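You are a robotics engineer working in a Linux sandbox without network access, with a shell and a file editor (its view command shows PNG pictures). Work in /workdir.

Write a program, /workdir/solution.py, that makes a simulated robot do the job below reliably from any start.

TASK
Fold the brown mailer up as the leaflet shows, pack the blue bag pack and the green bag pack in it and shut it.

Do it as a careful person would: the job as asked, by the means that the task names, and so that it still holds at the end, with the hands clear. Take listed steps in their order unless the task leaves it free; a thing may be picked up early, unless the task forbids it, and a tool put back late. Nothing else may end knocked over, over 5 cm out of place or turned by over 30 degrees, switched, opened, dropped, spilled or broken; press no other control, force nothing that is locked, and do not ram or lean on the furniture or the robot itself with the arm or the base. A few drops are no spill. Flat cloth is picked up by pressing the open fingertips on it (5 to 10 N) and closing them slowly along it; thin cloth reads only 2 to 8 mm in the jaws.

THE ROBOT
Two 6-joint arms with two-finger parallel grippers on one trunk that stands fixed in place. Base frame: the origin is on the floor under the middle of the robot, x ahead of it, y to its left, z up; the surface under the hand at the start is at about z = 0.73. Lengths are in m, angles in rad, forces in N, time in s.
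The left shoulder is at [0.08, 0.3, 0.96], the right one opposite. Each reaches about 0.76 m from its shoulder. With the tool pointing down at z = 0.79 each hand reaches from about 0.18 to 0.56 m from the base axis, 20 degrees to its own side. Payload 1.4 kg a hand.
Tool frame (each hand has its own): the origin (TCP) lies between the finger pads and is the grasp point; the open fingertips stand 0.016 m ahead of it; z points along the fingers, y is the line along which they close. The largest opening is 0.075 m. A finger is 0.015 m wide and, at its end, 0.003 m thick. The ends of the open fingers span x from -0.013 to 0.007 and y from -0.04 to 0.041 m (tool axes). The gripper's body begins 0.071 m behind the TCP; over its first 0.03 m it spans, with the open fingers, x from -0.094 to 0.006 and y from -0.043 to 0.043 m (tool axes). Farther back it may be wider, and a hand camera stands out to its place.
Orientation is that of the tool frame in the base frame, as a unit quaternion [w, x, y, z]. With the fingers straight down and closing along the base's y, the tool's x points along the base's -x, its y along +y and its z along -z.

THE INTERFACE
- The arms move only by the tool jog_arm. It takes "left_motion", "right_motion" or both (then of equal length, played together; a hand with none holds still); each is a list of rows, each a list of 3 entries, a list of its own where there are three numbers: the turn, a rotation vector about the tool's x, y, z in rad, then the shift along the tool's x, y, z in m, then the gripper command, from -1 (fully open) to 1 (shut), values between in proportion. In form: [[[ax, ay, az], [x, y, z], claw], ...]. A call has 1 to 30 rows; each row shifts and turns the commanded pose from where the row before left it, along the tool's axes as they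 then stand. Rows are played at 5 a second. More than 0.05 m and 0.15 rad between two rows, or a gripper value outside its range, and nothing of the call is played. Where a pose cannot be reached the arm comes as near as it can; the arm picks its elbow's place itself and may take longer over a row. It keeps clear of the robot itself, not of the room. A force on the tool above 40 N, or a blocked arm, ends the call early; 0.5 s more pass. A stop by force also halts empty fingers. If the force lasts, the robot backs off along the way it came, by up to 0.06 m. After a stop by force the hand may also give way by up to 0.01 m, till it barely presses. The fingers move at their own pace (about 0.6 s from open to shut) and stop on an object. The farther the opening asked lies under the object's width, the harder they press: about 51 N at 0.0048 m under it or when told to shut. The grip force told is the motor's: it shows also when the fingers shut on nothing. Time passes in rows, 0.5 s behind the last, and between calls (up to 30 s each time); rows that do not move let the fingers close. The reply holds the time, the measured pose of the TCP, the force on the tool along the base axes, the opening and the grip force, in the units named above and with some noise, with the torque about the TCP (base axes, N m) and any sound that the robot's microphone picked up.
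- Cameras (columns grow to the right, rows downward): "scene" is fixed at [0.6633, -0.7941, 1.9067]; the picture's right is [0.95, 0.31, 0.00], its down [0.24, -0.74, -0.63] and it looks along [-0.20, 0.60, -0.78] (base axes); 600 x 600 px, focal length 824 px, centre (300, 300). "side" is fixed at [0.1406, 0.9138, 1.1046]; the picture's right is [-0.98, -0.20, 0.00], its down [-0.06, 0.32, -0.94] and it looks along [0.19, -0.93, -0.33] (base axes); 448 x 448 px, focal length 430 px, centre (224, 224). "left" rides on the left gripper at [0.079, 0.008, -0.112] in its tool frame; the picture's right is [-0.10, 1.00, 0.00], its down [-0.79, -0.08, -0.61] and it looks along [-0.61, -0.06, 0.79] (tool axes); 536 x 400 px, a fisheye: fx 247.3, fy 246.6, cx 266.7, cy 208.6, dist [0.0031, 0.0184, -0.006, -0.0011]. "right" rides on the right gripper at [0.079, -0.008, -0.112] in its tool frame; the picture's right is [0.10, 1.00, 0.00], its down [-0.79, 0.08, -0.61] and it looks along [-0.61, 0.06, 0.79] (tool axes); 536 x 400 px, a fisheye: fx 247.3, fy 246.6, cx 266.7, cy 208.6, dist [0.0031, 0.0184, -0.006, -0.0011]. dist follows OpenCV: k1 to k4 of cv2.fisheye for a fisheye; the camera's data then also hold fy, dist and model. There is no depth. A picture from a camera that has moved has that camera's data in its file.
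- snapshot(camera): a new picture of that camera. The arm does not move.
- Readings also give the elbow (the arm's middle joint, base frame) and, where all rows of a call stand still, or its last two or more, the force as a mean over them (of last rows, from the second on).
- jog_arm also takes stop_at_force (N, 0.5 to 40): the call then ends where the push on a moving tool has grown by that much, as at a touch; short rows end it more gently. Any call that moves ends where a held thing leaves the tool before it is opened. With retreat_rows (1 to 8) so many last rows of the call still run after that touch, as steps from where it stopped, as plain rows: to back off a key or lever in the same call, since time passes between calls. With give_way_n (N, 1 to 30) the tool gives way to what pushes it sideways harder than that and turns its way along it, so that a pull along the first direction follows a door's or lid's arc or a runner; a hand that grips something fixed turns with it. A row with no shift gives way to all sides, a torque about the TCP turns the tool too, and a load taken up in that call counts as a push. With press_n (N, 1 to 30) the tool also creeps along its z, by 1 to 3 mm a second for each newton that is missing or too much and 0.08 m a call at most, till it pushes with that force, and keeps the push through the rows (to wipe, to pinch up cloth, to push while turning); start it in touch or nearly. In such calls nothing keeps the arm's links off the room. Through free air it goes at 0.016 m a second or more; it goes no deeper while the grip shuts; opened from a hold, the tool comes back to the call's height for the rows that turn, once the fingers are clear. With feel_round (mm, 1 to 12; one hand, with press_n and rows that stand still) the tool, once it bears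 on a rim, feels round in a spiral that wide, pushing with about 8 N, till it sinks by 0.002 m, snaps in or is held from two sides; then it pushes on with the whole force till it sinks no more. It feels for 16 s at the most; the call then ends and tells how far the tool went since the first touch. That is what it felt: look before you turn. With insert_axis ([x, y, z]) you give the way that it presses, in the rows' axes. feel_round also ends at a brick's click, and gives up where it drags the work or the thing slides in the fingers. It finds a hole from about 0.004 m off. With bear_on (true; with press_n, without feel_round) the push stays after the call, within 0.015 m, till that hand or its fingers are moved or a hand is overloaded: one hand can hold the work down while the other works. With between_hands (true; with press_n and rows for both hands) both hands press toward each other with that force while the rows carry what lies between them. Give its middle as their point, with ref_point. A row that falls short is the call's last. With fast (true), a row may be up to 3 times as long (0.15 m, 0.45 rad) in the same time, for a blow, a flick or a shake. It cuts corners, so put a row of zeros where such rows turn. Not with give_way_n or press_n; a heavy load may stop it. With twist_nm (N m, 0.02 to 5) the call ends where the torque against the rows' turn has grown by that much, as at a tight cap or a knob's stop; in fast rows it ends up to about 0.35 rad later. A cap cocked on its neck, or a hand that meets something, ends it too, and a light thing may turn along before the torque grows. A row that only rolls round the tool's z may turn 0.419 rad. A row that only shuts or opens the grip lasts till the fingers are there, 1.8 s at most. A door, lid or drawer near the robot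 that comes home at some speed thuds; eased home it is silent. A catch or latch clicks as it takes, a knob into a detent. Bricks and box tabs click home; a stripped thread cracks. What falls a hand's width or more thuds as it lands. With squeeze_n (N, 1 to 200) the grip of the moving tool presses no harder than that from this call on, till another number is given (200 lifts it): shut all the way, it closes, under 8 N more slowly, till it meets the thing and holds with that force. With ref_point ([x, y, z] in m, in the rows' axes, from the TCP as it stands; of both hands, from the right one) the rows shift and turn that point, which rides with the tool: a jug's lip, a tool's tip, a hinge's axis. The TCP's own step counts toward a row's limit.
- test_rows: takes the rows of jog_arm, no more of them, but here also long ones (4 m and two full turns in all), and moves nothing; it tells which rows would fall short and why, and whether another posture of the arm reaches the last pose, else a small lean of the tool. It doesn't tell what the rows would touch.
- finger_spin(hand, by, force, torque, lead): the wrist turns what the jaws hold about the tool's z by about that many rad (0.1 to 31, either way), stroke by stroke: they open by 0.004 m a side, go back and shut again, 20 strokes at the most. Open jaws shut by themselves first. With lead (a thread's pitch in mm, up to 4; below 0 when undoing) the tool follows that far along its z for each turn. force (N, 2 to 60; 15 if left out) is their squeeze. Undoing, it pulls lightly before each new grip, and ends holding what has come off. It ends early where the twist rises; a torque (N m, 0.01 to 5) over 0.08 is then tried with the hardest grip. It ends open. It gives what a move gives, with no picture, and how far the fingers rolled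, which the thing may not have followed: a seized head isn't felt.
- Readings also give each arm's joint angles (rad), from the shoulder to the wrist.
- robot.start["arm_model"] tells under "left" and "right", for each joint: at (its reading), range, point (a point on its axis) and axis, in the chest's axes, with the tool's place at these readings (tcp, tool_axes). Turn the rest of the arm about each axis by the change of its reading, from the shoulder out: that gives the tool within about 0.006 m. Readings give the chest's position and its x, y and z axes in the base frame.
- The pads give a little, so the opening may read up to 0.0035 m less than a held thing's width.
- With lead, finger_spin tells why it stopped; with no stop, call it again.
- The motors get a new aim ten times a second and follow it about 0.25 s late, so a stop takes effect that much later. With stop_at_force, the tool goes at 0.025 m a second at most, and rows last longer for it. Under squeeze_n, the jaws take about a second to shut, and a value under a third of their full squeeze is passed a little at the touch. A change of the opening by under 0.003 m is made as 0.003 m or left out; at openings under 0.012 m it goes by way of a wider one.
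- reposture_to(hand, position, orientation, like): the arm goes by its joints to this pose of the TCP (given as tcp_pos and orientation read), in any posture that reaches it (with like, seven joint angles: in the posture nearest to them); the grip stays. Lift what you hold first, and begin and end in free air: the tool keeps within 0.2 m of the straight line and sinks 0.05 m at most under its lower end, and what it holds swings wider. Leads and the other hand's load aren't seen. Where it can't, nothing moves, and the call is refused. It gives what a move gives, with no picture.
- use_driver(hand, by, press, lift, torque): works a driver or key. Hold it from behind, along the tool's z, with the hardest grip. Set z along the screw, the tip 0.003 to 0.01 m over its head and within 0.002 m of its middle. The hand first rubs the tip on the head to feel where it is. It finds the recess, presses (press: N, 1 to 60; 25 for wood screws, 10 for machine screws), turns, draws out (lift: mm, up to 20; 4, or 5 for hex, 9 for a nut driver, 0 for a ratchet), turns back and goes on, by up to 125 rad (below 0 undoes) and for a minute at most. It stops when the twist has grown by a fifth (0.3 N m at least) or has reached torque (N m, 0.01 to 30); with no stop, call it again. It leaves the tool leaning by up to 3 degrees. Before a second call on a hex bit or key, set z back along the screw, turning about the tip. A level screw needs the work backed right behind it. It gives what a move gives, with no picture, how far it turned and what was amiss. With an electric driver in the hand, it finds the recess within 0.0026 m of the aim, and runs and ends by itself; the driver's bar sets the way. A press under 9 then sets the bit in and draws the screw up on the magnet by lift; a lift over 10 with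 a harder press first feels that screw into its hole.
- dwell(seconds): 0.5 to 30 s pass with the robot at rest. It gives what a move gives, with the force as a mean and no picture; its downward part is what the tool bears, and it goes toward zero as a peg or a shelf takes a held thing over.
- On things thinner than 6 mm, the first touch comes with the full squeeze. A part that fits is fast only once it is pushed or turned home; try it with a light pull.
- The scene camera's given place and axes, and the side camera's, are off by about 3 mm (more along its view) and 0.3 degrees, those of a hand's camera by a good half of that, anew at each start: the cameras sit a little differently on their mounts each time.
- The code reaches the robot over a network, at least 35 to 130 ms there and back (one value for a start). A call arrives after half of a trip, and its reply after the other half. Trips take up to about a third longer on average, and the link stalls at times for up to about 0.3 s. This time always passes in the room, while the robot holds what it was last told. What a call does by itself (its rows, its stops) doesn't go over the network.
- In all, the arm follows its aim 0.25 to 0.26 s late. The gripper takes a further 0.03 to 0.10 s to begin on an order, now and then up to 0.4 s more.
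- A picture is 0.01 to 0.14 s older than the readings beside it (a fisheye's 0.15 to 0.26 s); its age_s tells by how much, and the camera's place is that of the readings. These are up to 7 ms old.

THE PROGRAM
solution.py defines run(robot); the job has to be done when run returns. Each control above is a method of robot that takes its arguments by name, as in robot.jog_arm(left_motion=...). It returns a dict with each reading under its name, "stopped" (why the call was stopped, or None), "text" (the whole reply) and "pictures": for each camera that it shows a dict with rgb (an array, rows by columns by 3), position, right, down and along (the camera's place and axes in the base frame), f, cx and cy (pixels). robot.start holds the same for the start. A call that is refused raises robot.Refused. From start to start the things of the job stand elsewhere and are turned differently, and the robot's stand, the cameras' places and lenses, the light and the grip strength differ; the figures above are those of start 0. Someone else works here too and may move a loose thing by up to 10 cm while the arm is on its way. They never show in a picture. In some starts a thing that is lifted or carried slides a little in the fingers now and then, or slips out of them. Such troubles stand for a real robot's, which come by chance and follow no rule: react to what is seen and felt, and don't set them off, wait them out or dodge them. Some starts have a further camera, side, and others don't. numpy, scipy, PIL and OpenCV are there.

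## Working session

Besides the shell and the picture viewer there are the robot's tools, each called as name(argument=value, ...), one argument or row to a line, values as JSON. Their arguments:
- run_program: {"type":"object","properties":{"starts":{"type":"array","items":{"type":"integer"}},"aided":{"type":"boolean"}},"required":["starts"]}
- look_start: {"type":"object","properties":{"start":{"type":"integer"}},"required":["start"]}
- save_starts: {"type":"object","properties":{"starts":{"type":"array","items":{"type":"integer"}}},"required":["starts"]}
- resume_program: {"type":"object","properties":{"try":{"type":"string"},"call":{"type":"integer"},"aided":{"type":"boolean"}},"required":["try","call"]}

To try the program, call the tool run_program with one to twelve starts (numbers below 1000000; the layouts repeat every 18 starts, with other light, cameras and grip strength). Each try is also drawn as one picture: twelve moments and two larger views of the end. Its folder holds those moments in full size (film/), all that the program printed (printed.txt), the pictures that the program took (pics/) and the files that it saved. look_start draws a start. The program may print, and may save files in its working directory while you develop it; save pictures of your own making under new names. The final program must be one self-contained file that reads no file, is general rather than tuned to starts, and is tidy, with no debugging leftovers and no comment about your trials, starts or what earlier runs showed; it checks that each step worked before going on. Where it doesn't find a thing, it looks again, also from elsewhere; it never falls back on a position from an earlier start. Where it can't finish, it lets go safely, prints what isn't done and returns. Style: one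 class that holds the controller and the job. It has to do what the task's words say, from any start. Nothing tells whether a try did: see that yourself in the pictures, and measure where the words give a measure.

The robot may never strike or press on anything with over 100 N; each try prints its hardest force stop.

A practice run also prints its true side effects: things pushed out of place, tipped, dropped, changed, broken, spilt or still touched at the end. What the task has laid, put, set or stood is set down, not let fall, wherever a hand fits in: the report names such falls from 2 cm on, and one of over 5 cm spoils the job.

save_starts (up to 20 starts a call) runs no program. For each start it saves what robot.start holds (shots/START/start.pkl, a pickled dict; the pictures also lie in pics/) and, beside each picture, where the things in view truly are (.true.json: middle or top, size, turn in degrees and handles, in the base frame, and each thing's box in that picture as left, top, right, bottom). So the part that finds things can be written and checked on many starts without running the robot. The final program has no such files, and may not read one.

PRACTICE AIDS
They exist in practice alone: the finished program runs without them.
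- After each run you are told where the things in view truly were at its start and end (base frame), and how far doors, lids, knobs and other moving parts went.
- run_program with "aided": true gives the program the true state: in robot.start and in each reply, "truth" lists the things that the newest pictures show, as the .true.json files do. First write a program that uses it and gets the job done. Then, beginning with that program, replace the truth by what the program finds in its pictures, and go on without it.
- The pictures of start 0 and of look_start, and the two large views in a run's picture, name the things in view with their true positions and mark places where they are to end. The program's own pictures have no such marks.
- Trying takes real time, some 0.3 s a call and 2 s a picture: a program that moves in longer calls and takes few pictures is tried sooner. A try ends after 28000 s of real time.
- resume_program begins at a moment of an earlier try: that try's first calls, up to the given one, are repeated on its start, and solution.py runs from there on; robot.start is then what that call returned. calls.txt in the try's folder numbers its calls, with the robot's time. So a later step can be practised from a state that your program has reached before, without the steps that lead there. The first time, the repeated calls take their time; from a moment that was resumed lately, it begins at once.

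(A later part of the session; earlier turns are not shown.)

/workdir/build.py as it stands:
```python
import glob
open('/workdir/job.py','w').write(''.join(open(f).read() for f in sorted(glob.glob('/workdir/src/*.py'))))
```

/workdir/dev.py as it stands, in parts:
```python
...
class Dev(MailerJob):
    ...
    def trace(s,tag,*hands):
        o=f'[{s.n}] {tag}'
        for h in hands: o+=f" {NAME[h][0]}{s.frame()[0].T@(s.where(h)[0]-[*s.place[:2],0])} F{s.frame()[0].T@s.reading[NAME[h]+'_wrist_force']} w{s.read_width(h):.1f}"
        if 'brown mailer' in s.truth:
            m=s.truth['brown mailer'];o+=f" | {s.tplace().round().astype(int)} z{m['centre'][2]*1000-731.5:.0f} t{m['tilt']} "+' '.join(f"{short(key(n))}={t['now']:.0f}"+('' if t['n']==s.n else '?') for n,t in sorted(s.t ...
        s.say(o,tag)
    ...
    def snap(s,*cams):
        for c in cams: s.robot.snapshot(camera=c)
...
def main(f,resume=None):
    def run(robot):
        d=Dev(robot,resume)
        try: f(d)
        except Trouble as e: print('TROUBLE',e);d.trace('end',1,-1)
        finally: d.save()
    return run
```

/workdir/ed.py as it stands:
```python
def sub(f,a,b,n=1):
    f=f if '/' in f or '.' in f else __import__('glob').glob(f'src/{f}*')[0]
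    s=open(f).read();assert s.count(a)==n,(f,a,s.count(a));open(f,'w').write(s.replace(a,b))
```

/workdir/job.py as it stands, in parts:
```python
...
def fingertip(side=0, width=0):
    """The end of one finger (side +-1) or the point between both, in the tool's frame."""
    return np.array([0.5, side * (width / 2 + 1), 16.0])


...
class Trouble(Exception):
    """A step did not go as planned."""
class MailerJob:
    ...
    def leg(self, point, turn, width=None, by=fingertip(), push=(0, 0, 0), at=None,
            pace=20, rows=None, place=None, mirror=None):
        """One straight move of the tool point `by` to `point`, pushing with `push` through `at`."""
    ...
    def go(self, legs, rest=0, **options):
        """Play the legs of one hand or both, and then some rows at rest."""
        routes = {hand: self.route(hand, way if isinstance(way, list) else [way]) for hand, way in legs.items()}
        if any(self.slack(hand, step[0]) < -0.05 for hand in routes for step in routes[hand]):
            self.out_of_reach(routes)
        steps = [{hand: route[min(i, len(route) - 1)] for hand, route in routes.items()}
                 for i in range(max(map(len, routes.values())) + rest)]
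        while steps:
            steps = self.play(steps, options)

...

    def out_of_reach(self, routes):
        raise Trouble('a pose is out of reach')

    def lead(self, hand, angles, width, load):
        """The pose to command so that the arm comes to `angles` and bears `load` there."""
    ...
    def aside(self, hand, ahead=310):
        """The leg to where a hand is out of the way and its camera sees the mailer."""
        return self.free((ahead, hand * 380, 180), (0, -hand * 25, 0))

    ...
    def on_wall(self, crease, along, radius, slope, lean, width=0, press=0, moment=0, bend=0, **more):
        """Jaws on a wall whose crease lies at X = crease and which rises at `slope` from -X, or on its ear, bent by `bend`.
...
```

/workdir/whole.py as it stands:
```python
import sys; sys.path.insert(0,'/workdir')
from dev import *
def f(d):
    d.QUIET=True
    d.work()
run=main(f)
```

```bash
cd /workdir && cat px.py; cat pxs.py; grep -h "MARK ready" runs/085_start*/full.txt | tr '\n' ';'; grep -h -E "pinch|wedge|grip front" runs/085_start{53,61,54,56}/full.txt | cut -c1-150 | head -24
```

```text
import sys; sys.path.insert(0,'/workdir')
from dev import *
def trial(d,variants,reps):
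    self=d;lifter=d.mirror;d.QUIET=True
    d.snap('scene');bias=d.place-d.tplace()
    for rep in range(reps):
      for v in variants:
        P=dict(inset=-42,tilt=3.5,sq=7,press=17,pitch=-12,rows=5,w=54,fx=2,end=-6,h=6);P.update(v)
        def lift(roll, width, push=(0, 0, 0), height=P['h'], rows=3):
            return self.leg((P['inset'], 45, height), (-90, roll, P['pitch']), width, fingertip(1, max(width, 70)), push, rows=rows)
        t,N=P['tilt'],-P['press']
        try:
            self.go({lifter: [lift(t, 75, height=20), lift(t, 75, rows=4)]},squeeze_n=200)
            self.go({lifter: lift(t, 75, (0, 0, N), rows=4)})
            self.go({lifter: lift(t, P['w'], (P['fx'], 0, N), rows=5)}, squeeze_n=P['sq'])
            g=lambda:f"w{self.read_width(lifter):.1f} g{self.reading[NAME[lifter]+'_finger_force']:.1f} f{self.tangles()['front']:.0f}"
            if 'mid' in P: self.go({lifter: lift(P['mid'], P['w'], (P['fx'], 0, N), rows=6)})
            o=g()
            self.go({lifter: lift(P['end'], P['w'], (P['fx'], 0, N), rows=P['rows'])});o+=' | '+g()
            self.go({lifter: lift(P['end']-2, P['w'], (P['fx'], 0, N), rows=1)},rest=3);o+=' | '+g()
            self.go({lifter: lift(P['end']-2, P['w'], (P['fx'], 0, N), rows=5)});o+=' | '+g()
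            d.say(f"{v} {o}")
            self.go({lifter: [lift(0, P['w'], rows=4),lift(0,75,rows=4),lift(t,75,height=20)]})
        except Trouble as e: d.say(f'{v} {e}');self.go({lifter: [lift(t,75,height=40)]})
        d.place=d.tplace()+bias
import sys,re,glob,collections
T=collections.defaultdict(list)
for r in sys.argv[1:]:
    for l in open(glob.glob(f'/workdir/runs/{r}*')[0]+'/full.txt'):
        if l[0]=='{':
            k,v=l.split('} ');m=re.findall(r'w(\S+) g(\S+) f(\S+)',v);T[k].append(f'{float(m[-1][0]):.0f}/{float(m[-1][1]):.0f}/{m[-1][2]}' if m and float(m[-1][2])>5 else 'XXX' if m else '?')
for k,v in T.items(): print(k,*v)
MARK ready 93 t=209.7;MARK ready 85 t=184.1;MARK ready 105 t=239.2;MARK ready 90 t=185.3;MARK ready 84 t=179.5;MARK ready 105 t=209.1;MARK ready 127 t=247.0;MARK ready 86 t=193.5;MARK ready 93 t=205.0;MARK ready 81 t=178.3;MARK ready 97 t=214.0;[93] pinch l[-78.2  52.6   7.4] F[-5.1 -3.6 14.6] w68.3 | [443 -26  59] z-0 t0 front=11
[94] wedge r[-87.1 -64.4  10.5] F[-3.8  0.7  3.6] w26.6 | [443 -26  59] z-0 t0 front=12
[121] pinch l[-81.7  49.2   8.2] F[-4.7 -3.  10.2] w54.8 | [447 -21  59] z0 t0 front=20
[122] wedge r[-86.2 -61.3  10.1] F[-1.9  0.8  4.2] w26.6 | [447 -21  59] z-0 t0 front=20
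[123] grip front wall r[-89.  -64.1  12. ] F[ 8.7  0.3 -7. ] w2.5 | [446 -23  58] z0 t0 front=23
[136] grip front wall r[-74.2 -26.   25.9] F[-1.3  2.2  2. ] w2.5 | [450 -26  89] z0 t1 front=50
[144] grip front wall r[-78.9 -24.2  25.7] F[0.6 4.1 2.6] w2.5 | [440 -68 103] z2 t1 back=40 front=50
[150] grip front wall r[-62.6 -19.6  35.3] F[ 1.  -4.3  0.2] w2.5 | [435 -81 104] z0 t0 back=38 front=91 Lfe=-8 Rfe=-8
[172] grip front wall r[-57.4  46.3  36.1] F[-3.7  3.6  3.4] w2.5 | [451   5   6] z-0 t0 back=86 front=81 Lbe=-6? Lfe=-8 Rbe=-15 Rfe=-8
[200] grip front wall l[-54.8  45.9  33.9] F[-4.4  2.9  1.5] w2.4 | [441   7   0] z0 t0 back=77 front=89 Lbe=89 Lfe=87 Rbe=-15 Rfe=-8
[249] grip front wall r[-54.7  48.3  33. ] F[-4.1  4.1  1.9] w2.5 | [435  10  -1] z0 t1 back=88 front=90 Lbe=89 Lfe=86 Rbe=90 Rfe=90 Ri=98 Ro=90 Rt=81
[278] grip front wall l[-53.9  48.1  34.3] F[-2.7  1.5  1.3] w2.4 | [435   1   1] z0 t0 back=89 front=90 Lbe=90 Lfe=90 Li=99 Lo=90 Lt=80 Rbe=90? Rfe=9
[305] grip front wall l[-50.3  49.4  31.2] F[-0.5  3.   1.4] w2.2 | [445  45  49] z0 t0 back=89 front=90 Lbe=90 Lfe=90 Li=99 Lo=90 Lt=80 Rbe=90? Rfe=9
[315] grip front wall r[-54.1  47.5  33.5] F[-2.5  2.9  3. ] w2.5 | [448   9   0] z0 t0 back=89 front=90 Lbe=90? Lfe=90 Li=99 Lo=90? Lt=80 Rbe=90 Rfe=
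[341] grip front wall r[-55.6  49.4  32. ] F[-0.2  3.8  2. ] w2.4 | [446 -33 -49] z0 t0 back=89 front=90 Lbe=90? Lfe=90 Li=99 Lo=90? Lt=80 Rbe=90 Rfe=
[365] grip front wall l[-54.6  49.6  32. ] F[-4.5  3.8  1.4] w2.4 | [425   3   0] z0 t0 back=90 front=90 Lbe=90 Lfe=90 Li=99 Lw=103 Lo=90 Lt=81 Rbe=90
[101] pinch l[-81.3  51.1   6.8] F[-4.9 -3.8 13. ] w62.8 | [437 -29  62] z-0 t0 front=11
[102] wedge r[-89.5 -68.8  11.5] F[-3.6  1.6  3.6] w25.6 | [437 -29  62] z-0 t0 front=12
[129] pinch l[-81.2  50.2   7.2] F[-4.8 -3.6 11.8] w62.8 | [438 -24  62] z-0 t0 front=20
[130] wedge r[-86.6 -65.9  12.4] F[-1.3  2.2  4.4] w26.4 | [438 -24  62] z-0 t0 front=20
[131] grip front wall r[-88.3 -66.9  12.1] F[ 7.7 -2.4 -6.7] w2.3 | [437 -25  61] z-0 t0 front=24
[144] grip front wall r[-75.4 -26.2  24.9] F[-2.   2.9  2. ] w2.3 | [436 -31  89] z0 t0 front=48
[152] grip front wall r[-77.5 -26.3  26.7] F[0.5 4.2 2.3] w2.5 | [431 -69 104] z2 t1 back=40 front=50
[158] grip front wall r[-58.6 -22.9  35.5] F[ 1.3 -4.3 -1.1] w2.5 | [428 -75 105] z0 t1 back=38 front=90 Lfe=-8 Rfe=-8
```

```bash
cd /workdir && cat > wx.py <<'EOF'
import sys; sys.path.insert(0,'/workdir')
from dev import *
def rest(self,variant):
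    lifter, folder = self.mirror, -self.mirror;inset=-42
    def lift(roll, width, push=(0, 0, 0), height=6, rows=3):
        return self.leg((inset, 45, height), (-90, roll, -12), width, fingertip(1, max(width, 70)), push, rows=rows)
    def fold(slope, lift=0, width=0, **more):
        return self.on_wall(-54, -66, 41 + lift, slope, 0, width, **more)
    self.trace('wedge',lifter,folder)
    if variant=='open':
        self.go({lifter: lift(-8, 75, (0,0,-10), rows=4)});self.snap('scene');self.trace('opened',lifter,folder)
    self.go({folder: self.leg((-92.5, -66, 15.5), (-90, 66, 0), 0, rows=4)}, rest=2)
    self.snap('scene');self.trace('closed',lifter,folder)
    self.go({folder: fold(28, press=6, moment=0.35, rows=3)})
    self.snap('scene');self.trace('28',lifter,folder)
    self.go({lifter: [lift(-6, 75), lift(-15, 75, height=70, rows=None), self.aside(lifter)]}, squeeze_n=200)
    self.go({folder: [fold(slope, press=7, moment=0.35) for slope in (45, 60, 75, 90)]})
    self.snap('scene');self.trace('90',folder)
EOF
cat > solution.py <<'EOF'
import sys; sys.path.insert(0,'/workdir')
from wx import *
run=main(lambda d:rest(d,'same'),('085_start53',94))
EOF
head -3 runs/085_start53/calls.txt; sed -n 94,97p runs/085_start53/calls.txt | cut -c1-200
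```

```text
1 3.2 s jog_arm
2 3.3 s snapshot
3 6.9 s jog_arm
94 201.6 s jog_arm
95 202.5 s jog_arm
96 203.9 s jog_arm
97 205.3 s jog_arm
```

resume_program(
  try="085_start53",
  call=94,
  aided=true,
)

```text
start 53: the program ran to its end; ended at 203 s after 1 calls; force stops 1, the hardest at 40 N; side effects: order box is still touched; order box front is still touched; picture: runs/087_start53/film.png
truly, at the start (base frame, m): brown mailer middle [0.479, 0.06, 0.731], turned -58.0 degrees; blue bag pack middle [0.535, 0.454, 0.738], turned -46.0 degrees; brown mailer inside top [0.483, 0.062, 0.733], turned -58.0 degrees; green bag pack middle [0.481, -0.231, 0.738], turned -61.0 degrees; brown mailer front wall middle [0.409, 0.016, 0.731], turned to 0.0 degrees (shut 90.0, open 0.0); brown mailer left front ear middle [0.35, 0.114, 0.731], turned to -0.0 degrees (shut 90.0, open 0.0); brown mailer right front ear middle [0.469, -0.08, 0.731], turned to -0.0 degrees (shut 90.0, open 0.0); brown mailer left outer wall middle [0.415, 0.165, 0.731], turned to -0.0 degrees (shut 90.0, open 0.0); brown mailer right outer wall middle [0.544, -0.044, 0.731], turned to -0.0 degrees (shut 90.0, open 0.0); brown mailer left wall top middle [0.397, 0.193, 0.731], turned to 0.0 degrees (shut 90.0, open 0.0); brown mailer left inner wall middle [0.38, 0.22, 0.731], turned to 0.0 degrees (shut 90.0, open 0.0); brown mailer right wall top middle [0.562, -0.072, 0.731], turned to 0.0 degrees (shut 90.0, open 0.0); brown mailer right inner wall middle [0.579, -0.1, 0.731], turned to 0.0 degrees (shut 90.0, open 0.0); brown mailer back wall middle [0.551, 0.104, 0.731], turned to -0.0 degrees (shut 90.0, open 0.0); brown mailer left back ear middle [0.489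, 0.2, 0.731], turned to 0.0 degrees (shut 90.0, open 0.0); brown mailer right back ear middle [0.609, 0.007, 0.731], turned to 0.0 degrees (shut 90.0, open 0.0)
truly, at the end (base frame, m): brown mailer middle [0.444, -0.023, 0.732], turned -30.0 degrees; blue bag pack middle [0.41, 0.471, 0.738], turned 1.0 degrees; brown mailer inside top [0.446, -0.02, 0.733], turned -30.0 degrees; green bag pack middle [0.406, -0.466, 0.738], turned 0.0 degrees; brown mailer right front ear middle [0.502, -0.15, 0.743], turned to 0.0 degrees (shut 90.0, open 0.0); brown mailer front wall middle [0.403, -0.093, 0.743], turned to 22.5 degrees (shut 90.0, open 0.0); brown mailer left front ear middle [0.305, -0.035, 0.742], turned to 0.0 degrees (shut 90.0, open 0.0); brown mailer left outer wall middle [0.338, 0.038, 0.732], turned to 0.8 degrees (shut 90.0, open 0.0); brown mailer right outer wall middle [0.55, -0.085, 0.732], turned to 0.3 degrees (shut 90.0, open 0.0); brown mailer left wall top middle [0.309, 0.055, 0.732], turned to 0.0 degrees (shut 90.0, open 0.0); brown mailer right wall top middle [0.579, -0.102, 0.732], turned to -0.1 degrees (shut 90.0, open 0.0); brown mailer left inner wall middle [0.281, 0.071, 0.733], turned to 0.0 degrees (shut 90.0, open 0.0); brown mailer right inner wall middle [0.607, -0.118, 0.732], turned to -0.1 degrees (shut 90.0, open 0.0); brown mailer left back ear middle [0.387, 0.105, 0.732], turned to 1.1 degrees (shut 90.0, open 0.0); brown mailer back wall middle [0.486, 0.049, 0.732], turned to 0.0 degrees (shut 90.0, open 0.0); brown mailer right back ear middle [0.583, -0.01, 0.732], turned to 0.0 degrees (shut 90.0, open 0.0)
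truly, parts that move: brown mailer front wall turns from 90 (shut) to 0 (open) degrees: 0 at the start, 0 to 22.5 on the way, 22.5 at the end; brown mailer left front ear turns from 90 (shut) to 0 (open) degrees: -0 at the start, -0 to -0 on the way, 0 at the end; brown mailer right front ear turns from 90 (shut) to 0 (open) degrees: -0 at the start, -0 to -0 on the way, 0 at the end; brown mailer left outer wall turns from 90 (shut) to 0 (open) degrees: -0 at the start, -0 to 0.8 on the way, 0.8 at the end; brown mailer right outer wall turns from 90 (shut) to 0 (open) degrees: -0 at the start, -0 to 0.3 on the way, 0.3 at the end; brown mailer left wall top turns from 90 (shut) to 0 (open) degrees: 0 at the start, 0 to 0 on the way, 0 at the end; brown mailer left inner wall turns from 90 (shut) to 0 (open) degrees: 0 at the start, 0 to 0 on the way, 0 at the end; brown mailer right wall top turns from 90 (shut) to 0 (open) degrees: 0 at the start, -0.1 to 0 on the way, -0.1 at the end
TROUBLE stopped in row 2 (left hand): the force on the tool passed its limit at 40 N (the readings are from after the stop)
```

```bash
cd /workdir && sed -i "s/'same'/'open'/" solution.py && cat solution.py
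```

```text
import sys; sys.path.insert(0,'/workdir')
from wx import *
run=main(lambda d:rest(d,'open'),('085_start53',94))
```

resume_program(
  try="085_start53",
  call=94,
  aided=true,
)

```text
start 53: the program ran to its end; ended at 216 s after 9 calls; force stops 0; side effects: order box front is still touched; picture: runs/088_start53/film.png
truly, at the start (base frame, m): brown mailer middle [0.479, 0.06, 0.731], turned -58.0 degrees; blue bag pack middle [0.535, 0.454, 0.738], turned -46.0 degrees; brown mailer inside top [0.483, 0.062, 0.733], turned -58.0 degrees; green bag pack middle [0.481, -0.231, 0.738], turned -61.0 degrees; brown mailer front wall middle [0.409, 0.016, 0.731], turned to 0.0 degrees (shut 90.0, open 0.0); brown mailer left front ear middle [0.35, 0.114, 0.731], turned to -0.0 degrees (shut 90.0, open 0.0); brown mailer right front ear middle [0.469, -0.08, 0.731], turned to -0.0 degrees (shut 90.0, open 0.0); brown mailer left outer wall middle [0.415, 0.165, 0.731], turned to -0.0 degrees (shut 90.0, open 0.0); brown mailer right outer wall middle [0.544, -0.044, 0.731], turned to -0.0 degrees (shut 90.0, open 0.0); brown mailer left wall top middle [0.397, 0.193, 0.731], turned to 0.0 degrees (shut 90.0, open 0.0); brown mailer left inner wall middle [0.38, 0.22, 0.731], turned to 0.0 degrees (shut 90.0, open 0.0); brown mailer right wall top middle [0.562, -0.072, 0.731], turned to 0.0 degrees (shut 90.0, open 0.0); brown mailer right inner wall middle [0.579, -0.1, 0.731], turned to 0.0 degrees (shut 90.0, open 0.0); brown mailer back wall middle [0.551, 0.104, 0.731], turned to -0.0 degrees (shut 90.0, open 0.0); brown mailer left back ear middle [0.489, 0.2, 0.731], turned to 0.0 degrees (shut 90.0, open 0.0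); brown mailer right back ear middle [0.609, 0.007, 0.731], turned to 0.0 degrees (shut 90.0, open 0.0)
truly, at the end (base frame, m): brown mailer middle [0.438, -0.03, 0.733], turned -30.0 degrees; blue bag pack middle [0.41, 0.471, 0.738], turned 1.0 degrees; brown mailer inside top [0.44, -0.026, 0.734], turned -30.0 degrees; green bag pack middle [0.406, -0.466, 0.738], turned 0.0 degrees; brown mailer right front ear middle [0.51, -0.134, 0.759], turned to 0.0 degrees (shut 90.0, open 0.0); brown mailer front wall middle [0.412, -0.076, 0.762], turned to 90.5 degrees (shut 90.0, open 0.0); brown mailer right outer wall middle [0.545, -0.092, 0.732], turned to 0.9 degrees (shut 90.0, open 0.0); brown mailer right wall top middle [0.573, -0.108, 0.732], turned to 0.0 degrees (shut 90.0, open 0.0); brown mailer right inner wall middle [0.601, -0.124, 0.732], turned to -0.1 degrees (shut 90.0, open 0.0); brown mailer right back ear middle [0.578, -0.016, 0.732], turned to 1.1 degrees (shut 90.0, open 0.0); brown mailer back wall middle [0.481, 0.043, 0.733], turned to 0.1 degrees (shut 90.0, open 0.0); brown mailer left front ear middle [0.314, -0.019, 0.762], turned to 1.0 degrees (shut 90.0, open 0.0); brown mailer left outer wall middle [0.332, 0.032, 0.735], turned to 0.6 degrees (shut 90.0, open 0.0); brown mailer right lid wing middle [0.611, 0.062, 0.732], turned to 0.6 degrees (shut 90.0, open 0.0); brown mailer left back ear middle [0.382, 0.098, 0.735], turned to 1.2 degrees (shut 90.0, open 0.0); brown mailer left wall top middle [0.304, 0.049, 0.735], turned to 0.0 degrees (shut 90.0, open 0.0)
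truly, parts that move: brown mailer front wall turns from 90 (shut) to 0 (open) degrees: 0 at the start, 0 to 90.5 on the way, 90.5 at the end; brown mailer left front ear turns from 90 (shut) to 0 (open) degrees: -0 at the start, -0 to 1 on the way, 1 at the end; brown mailer right front ear turns from 90 (shut) to 0 (open) degrees: -0 at the start, -0 to -0 on the way, 0 at the end; brown mailer left outer wall turns from 90 (shut) to 0 (open) degrees: -0 at the start, -0 to 1.1 on the way, 0.6 at the end; brown mailer right outer wall turns from 90 (shut) to 0 (open) degrees: -0 at the start, -0 to 0.9 on the way, 0.9 at the end; brown mailer left wall top turns from 90 (shut) to 0 (open) degrees: 0 at the start, 0 to 0 on the way, 0 at the end; brown mailer left inner wall turns from 90 (shut) to 0 (open) degrees: 0 at the start, 0 to 0 on the way, 0 at the end; brown mailer right wall top turns from 90 (shut) to 0 (open) degrees: 0 at the start, -0.1 to 0 on the way, 0 at the end
```

```bash
cd /workdir && cut -c1-220 runs/088_start53/full.txt; sed -i "s/085_start53',94/085_start61',102/" solution.py
```

```text
[94] wedge l[-77.7  52.4   7.5] F[-3.9 -2.3 12. ] w68.3 r[-87.1 -64.4  10.5] F[-3.4  0.5  3.1] w26.6 | [443 -26  59] z-0 t0 front=12
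[96] opened l[-81.7  52.3   9.9] F[2.2 5.4 6.4] w75.0 r[-86.5 -65.   11.1] F[-4.6  2.2  4. ] w26.4 | [443 -25  60] z2 t1 front=8
[98] closed l[-84.6  52.8   9.2] F[0.4 1.4 5.4] w74.8 r[-90.4 -65.2  12. ] F[ 4.4 -1.1 -5.3] w2.5 | [440 -27  60] z0 t0 front=23
[100] 28 l[-85.   52.9   9.3] F[0.1 1.7 6.6] w74.8 r[-89.6 -64.7  14.2] F[0.7 1.2 1.5] w2.5 | [440 -28  60] z-0 t0 front=28
[103] 90 r[-59.4 -65.5  34.6] F[-5.2  1.7  5.2] w2.5 | [438 -30  60] z2 t1 front=90
```

resume_program(
  try="085_start61",
  call=102,
  aided=true,
)

```text
start 61: the program ran to its end; ended at 238 s after 9 calls; force stops 0; side effects: order box front is still touched; picture: runs/089_start61/film.png
truly, at the start (base frame, m): brown mailer middle [0.428, -0.045, 0.731], turned -76.0 degrees; blue bag pack middle [0.487, 0.255, 0.738], turned 167.0 degrees; brown mailer inside top [0.431, -0.044, 0.733], turned -76.0 degrees; green bag pack middle [0.616, -0.266, 0.738], turned 96.0 degrees; brown mailer left inner wall middle [0.383, 0.138, 0.731], turned to 0.0 degrees (shut 90.0, open 0.0); brown mailer left wall top middle [0.39, 0.107, 0.731], turned to 0.0 degrees (shut 90.0, open 0.0); brown mailer left outer wall middle [0.398, 0.075, 0.731], turned to -0.0 degrees (shut 90.0, open 0.0); brown mailer left front ear middle [0.321, 0.046, 0.731], turned to -0.0 degrees (shut 90.0, open 0.0); brown mailer left back ear middle [0.48, 0.085, 0.731], turned to 0.0 degrees (shut 90.0, open 0.0); brown mailer left lid wing middle [0.564, 0.095, 0.731], turned to 0.0 degrees (shut 90.0, open 0.0); brown mailer front wall middle [0.347, -0.065, 0.731], turned to 0.0 degrees (shut 90.0, open 0.0); brown mailer back wall middle [0.509, -0.025, 0.731], turned to -0.0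 degrees (shut 90.0, open 0.0); brown mailer lid middle [0.588, -0.005, 0.731], turned to -0.0 degrees (shut 90.0, open 0.0); brown mailer tuck flap middle [0.664, 0.013, 0.731], turned to -0.0 degrees (shut 90.0, open 0.0); brown mailer right front ear middle [0.375, -0.175, 0.731], turned to -0.0 degrees (shut 90.0, open 0.0); brown mailer right outer wall middle [0.457, -0.164, 0.731], turned to -0.0 degrees (shut 90.0, open 0.0)
truly, at the end (base frame, m): brown mailer middle [0.433, -0.028, 0.733], turned -28.0 degrees; blue bag pack middle [0.407, 0.469, 0.738], turned 180.0 degrees; brown mailer inside top [0.435, -0.024, 0.735], turned -28.0 degrees; green bag pack middle [0.4, -0.467, 0.738], turned 1.0 degrees; brown mailer right front ear middle [0.508, -0.129, 0.759], turned to 0.0 degrees (shut 90.0, open 0.0); brown mailer front wall middle [0.408, -0.076, 0.763], turned to 89.2 degrees (shut 90.0, open 0.0); brown mailer right outer wall middle [0.542, -0.085, 0.732], turned to 1.2 degrees (shut 90.0, open 0.0); brown mailer right wall top middle [0.571, -0.1, 0.732], turned to 0.0 degrees (shut 90.0, open 0.0); brown mailer right inner wall middle [0.599, -0.115, 0.732], turned to -0.1 degrees (shut 90.0, open 0.0); brown mailer right back ear middle [0.572, -0.008, 0.732], turned to 1.2 degrees (shut 90.0, open 0.0); brown mailer back wall middle [0.472, 0.046, 0.733], turned to -0.0 degrees (shut 90.0, open 0.0); brown mailer left front ear middle [0.308, -0.023, 0.764], turned to 0.0 degrees (shut 90.0, open 0.0); brown mailer left outer wall middle [0.324, 0.03, 0.736], turned to 0.4 degrees (shut 90.0, open 0.0); brown mailer right lid wing middle [0.602, 0.071, 0.732], turned to 1.0 degrees (shut 90.0, open 0.0); brown mailer left back ear middle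 [0.371, 0.098, 0.736], turned to 1.3 degrees (shut 90.0, open 0.0); brown mailer lid middle [0.51, 0.119, 0.733], turned to 0.0 degrees (shut 90.0, open 0.0)
truly, parts that move: brown mailer left inner wall turns from 90 (shut) to 0 (open) degrees: 0 at the start, 0 to 0 on the way, -0 at the end; brown mailer left wall top turns from 90 (shut) to 0 (open) degrees: 0 at the start, 0 to 0 on the way, -0 at the end; brown mailer left outer wall turns from 90 (shut) to 0 (open) degrees: -0 at the start, -0 to 0.8 on the way, 0.4 at the end; brown mailer left front ear turns from 90 (shut) to 0 (open) degrees: -0 at the start, -0 to -0 on the way, 0 at the end; brown mailer left back ear turns from 90 (shut) to 0 (open) degrees: 0 at the start, 0 to 1.3 on the way, 1.3 at the end; brown mailer left lid wing turns from 90 (shut) to 0 (open) degrees: 0 at the start, 0 to 0 on the way, -0 at the end; brown mailer front wall turns from 90 (shut) to 0 (open) degrees: 0 at the start, 0 to 89.2 on the way, 89.2 at the end; brown mailer back wall turns from 90 (shut) to 0 (open) degrees: -0 at the start, -0 to -0 on the way, -0 at the end
```

```bash
cd /workdir && cut -c1-220 runs/089_start61/full.txt
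```

```text
[102] wedge l[-82.   51.2   7.3] F[-5.  -3.8 13.5] w62.5 r[-89.5 -68.8  11.5] F[-5.1  1.4  4. ] w25.6 | [437 -29  62] z-0 t0 front=12
[104] opened l[-84.6  49.4  10.6] F[2.4 4.6 6.8] w74.4 r[-88.2 -69.5  12.4] F[-4.7  0.7  4.1] w25.6 | [438 -26  62] z2 t1 front=8
[106] closed l[-87.7  52.2  10.3] F[0.9 3.3 7.5] w74.4 r[-91.7 -67.8  14. ] F[ 4.6 -1.4 -6.3] w2.6 | [432 -27  62] z0 t0 front=23
[108] 28 l[-88.   52.4  10.4] F[1.1 3.  5.4] w74.4 r[-91.9 -69.3  15.8] F[0.3 2.  2.6] w2.6 | [432 -28  63] z-0 t0 front=27
[111] 90 r[-56.3 -71.2  38.5] F[-4.8  3.2  6.4] w2.6 | [433 -28  62] z2 t1 front=89
```

```bash
cd /workdir && sed -i "s/lift(-8, 75, (0,0,-10), rows=4)/lift(-8, 75, (0,0,-16), rows=4)/" wx.py && grep -n "opened" wx.py | cut -c1-100
```

```text
11:        self.go({lifter: lift(-8, 75, (0,0,-16), rows=4)});self.snap('scene');self.trace('opened'
```

resume_program(
  try="085_start61",
  call=102,
  aided=true,
)

```text
start 61: the program ran to its end; ended at 237 s after 9 calls; force stops 0; side effects: order box front is still touched; picture: runs/090_start61/film.png
truly, at the start (base frame, m): brown mailer middle [0.428, -0.045, 0.731], turned -76.0 degrees; blue bag pack middle [0.487, 0.255, 0.738], turned 167.0 degrees; brown mailer inside top [0.431, -0.044, 0.733], turned -76.0 degrees; green bag pack middle [0.616, -0.266, 0.738], turned 96.0 degrees; brown mailer left inner wall middle [0.383, 0.138, 0.731], turned to 0.0 degrees (shut 90.0, open 0.0); brown mailer left wall top middle [0.39, 0.107, 0.731], turned to 0.0 degrees (shut 90.0, open 0.0); brown mailer left outer wall middle [0.398, 0.075, 0.731], turned to -0.0 degrees (shut 90.0, open 0.0); brown mailer left front ear middle [0.321, 0.046, 0.731], turned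 to -0.0 degrees (shut 90.0, open 0.0); brown mailer left back ear middle [0.48, 0.085, 0.731], turned to 0.0 degrees (shut 90.0, open 0.0); brown mailer left lid wing middle [0.564, 0.095, 0.731], turned to 0.0 degrees (shut 90.0, open 0.0); brown mailer front wall middle [0.347, -0.065, 0.731], turned to 0.0 degrees (shut 90.0, open 0.0); brown mailer back wall middle [0.509, -0.025, 0.731], turned to -0.0 degrees (shut 90.0, open 0.0); brown mailer lid middle [0.588, -0.005, 0.731], turned to -0.0 degrees (shut 90.0, open 0.0); brown mailer tuck flap middle [0.664, 0.013, 0.731], turned to -0.0 degrees (shut 90.0, open 0.0); brown mailer right front ear middle [0.375, -0.175, 0.731], turned to -0.0 degrees (shut 90.0, open 0.0); brown mailer right outer wall middle [0.457, -0.164, 0.731], turned to -0.0 degrees (shut 90.0, open 0.0)
truly, at the end (base frame, m): brown mailer middle [0.434, -0.028, 0.732], turned -28.0 degrees; blue bag pack middle [0.407, 0.469, 0.738], turned 180.0 degrees; brown mailer inside top [0.436, -0.024, 0.734], turned -28.0 degrees; green bag pack middle [0.4, -0.467, 0.738], turned 1.0 degrees; brown mailer right front ear middle [0.509, -0.129, 0.759], turned to 0.0 degrees (shut 90.0, open 0.0); brown mailer front wall middle [0.409, -0.075, 0.761], turned to 89.2 degrees (shut 90.0, open 0.0); brown mailer right outer wall middle [0.543, -0.086, 0.732], turned to 0.7 degrees (shut 90.0, open 0.0); brown mailer right wall top middle [0.572, -0.101, 0.732], turned to 0.1 degrees (shut 90.0, open 0.0); brown mailer right inner wall middle [0.6, -0.117, 0.732], turned to -0.1 degrees (shut 90.0, open 0.0); brown mailer right back ear middle [0.573, -0.009, 0.732], turned to 0.7 degrees (shut 90.0, open 0.0); brown mailer back wall middle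 [0.474, 0.046, 0.732], turned to -0.0 degrees (shut 90.0, open 0.0); brown mailer left front ear middle [0.309, -0.022, 0.761], turned to 0.0 degrees (shut 90.0, open 0.0); brown mailer left outer wall middle [0.326, 0.031, 0.734], turned to 0.6 degrees (shut 90.0, open 0.0); brown mailer right lid wing middle [0.604, 0.07, 0.732], turned to 0.6 degrees (shut 90.0, open 0.0); brown mailer left back ear middle [0.373, 0.099, 0.733], turned to 0.7 degrees (shut 90.0, open 0.0); brown mailer lid middle [0.513, 0.118, 0.732], turned to 0.0 degrees (shut 90.0, open 0.0)
truly, parts that move: brown mailer left inner wall turns from 90 (shut) to 0 (open) degrees: 0 at the start, 0 to 0 on the way, -0 at the end; brown mailer left wall top turns from 90 (shut) to 0 (open) degrees: 0 at the start, 0 to 0 on the way, -0 at the end; brown mailer left outer wall turns from 90 (shut) to 0 (open) degrees: -0 at the start, -0 to 0.7 on the way, 0.6 at the end; brown mailer left front ear turns from 90 (shut) to 0 (open) degrees: -0 at the start, -0 to -0 on the way, 0 at the end; brown mailer left back ear turns from 90 (shut) to 0 (open) degrees: 0 at the start, 0 to 0.7 on the way, 0.7 at the end; brown mailer left lid wing turns from 90 (shut) to 0 (open) degrees: 0 at the start, 0 to 0 on the way, 0 at the end; brown mailer front wall turns from 90 (shut) to 0 (open) degrees: 0 at the start, 0 to 89.2 on the way, 89.2 at the end; brown mailer back wall turns from 90 (shut) to 0 (open) degrees: -0 at the start, -0 to -0 on the way, -0 at the end
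```

```bash
cd /workdir && cut -c1-220 runs/090_start61/full.txt
```

```text
[102] wedge l[-82.   51.2   7.3] F[-5.  -3.8 13.5] w62.5 r[-89.5 -68.8  11.5] F[-5.1  1.4  4. ] w25.6 | [437 -29  62] z-0 t0 front=12
[104] opened l[-85.6  51.1   8.5] F[ 1.9  3.4 12. ] w74.4 r[-88.9 -70.1  12.3] F[-4.  -0.2  4.5] w25.6 | [437 -26  62] z0 t0 front=10
[106] closed l[-86.9  52.2   8.7] F[ 1.   2.1 11.5] w74.2 r[-90.3 -68.9  14.3] F[ 5.8 -2.7 -3.9] w2.6 | [435 -26  62] z-0 t0 front=23
[108] 28 l[-86.9  52.2   8.7] F[ 0.3  1.3 11.5] w74.4 r[-90.3 -69.4  15.3] F[-0.6  2.5  2.8] w2.7 | [435 -27  62] z-0 t0 front=27
[111] 90 r[-55.9 -71.4  37.8] F[-4.3  2.9  6.5] w2.6 | [434 -28  62] z0 t0 front=89
```

```bash
cd /workdir && python - <<'EOF'
from ed import sub
sub('5',"""        self.trace('wedge', folder)
""","""        self.trace('wedge', folder)
        self.go({lifter: lift(-8, 75, (0, 0, -16), rows=4)}, squeeze_n=200)
""")
sub('5',"""lift(-15, 75, height=70, rows=None), self.aside(lifter)]}, squeeze_n=200)""","""lift(-15, 75, height=70, rows=None), self.aside(lifter)]})""")
EOF
cat > final.py <<'EOF'
"""src -> final_solution.py without the dev hooks"""
import build,re,ast
s=open('job.py').read()
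s=re.sub(r"(?m)^ *self\.(trace|report|view|snap|mark)\(.*\n","",s)
a="            self.out_of_reach(routes)\n";assert a in s
s=s.replace(a,"            raise Trouble('a pose is out of reach')\n")
a="    def out_of_reach(self, routes):\n        raise Trouble('a pose is out of reach')\n\n";assert a in s
s=s.replace(a,"")
tree=ast.parse(s)
open('final_solution.py','w').write(s)
for f in ast.walk(tree):
    if isinstance(f,ast.FunctionDef):
        st={n.id for n in ast.walk(f) if isinstance(n,ast.Name) and isinstance(n.ctx,ast.Store)}|{a.arg for a in f.args.args}
        ld={n.id for n in ast.walk(f) if isinstance(n,ast.Name) and isinstance(n.ctx,ast.Load)}
        if st-ld-{'_','self'}: print('unused',f.name,st-ld-{'_','self'})
defs={n.name for n in ast.walk(tree) if isinstance(n,ast.FunctionDef)}
attrs={n.attr for n in ast.walk(tree) if isinstance(n,ast.Attribute) and isinstance(n.ctx,ast.Load)}|{n.id for n in ast.walk(tree) if isinstance(n,ast.Name) and isinstance(n.ctx,ast.Load)}
print('never called',defs-attrs)
own={n.attr for n in ast.walk(tree) if isinstance(n,ast.Attribute) and isinstance(n.value,ast.Name) and n.value.id=='self'}
stored={n.attr for n in ast.walk(tree) if isinstance(n,ast.Attribute) and isinstance(n.ctx,ast.Store)}
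print('undefined',own-defs-stored)
print('unused globals',{t.id for n in tree.body if isinstance(n,ast.Assign) for t in ast.walk(n) if isinstance(t,ast.Name) and isinstance(t.ctx,ast.Store)}-attrs)
print(len(s.splitlines()),'lines, longest',max(map(len,s.splitlines())))
EOF
python final.py; python -m pyflakes final_solution.py 2>&1 | head; cp whole.py solution.py
```

```text
never called {'run', '__init__'}
undefined set()
unused globals set()
1536 lines, longest 136
python3.13: No module named pyflakes
```

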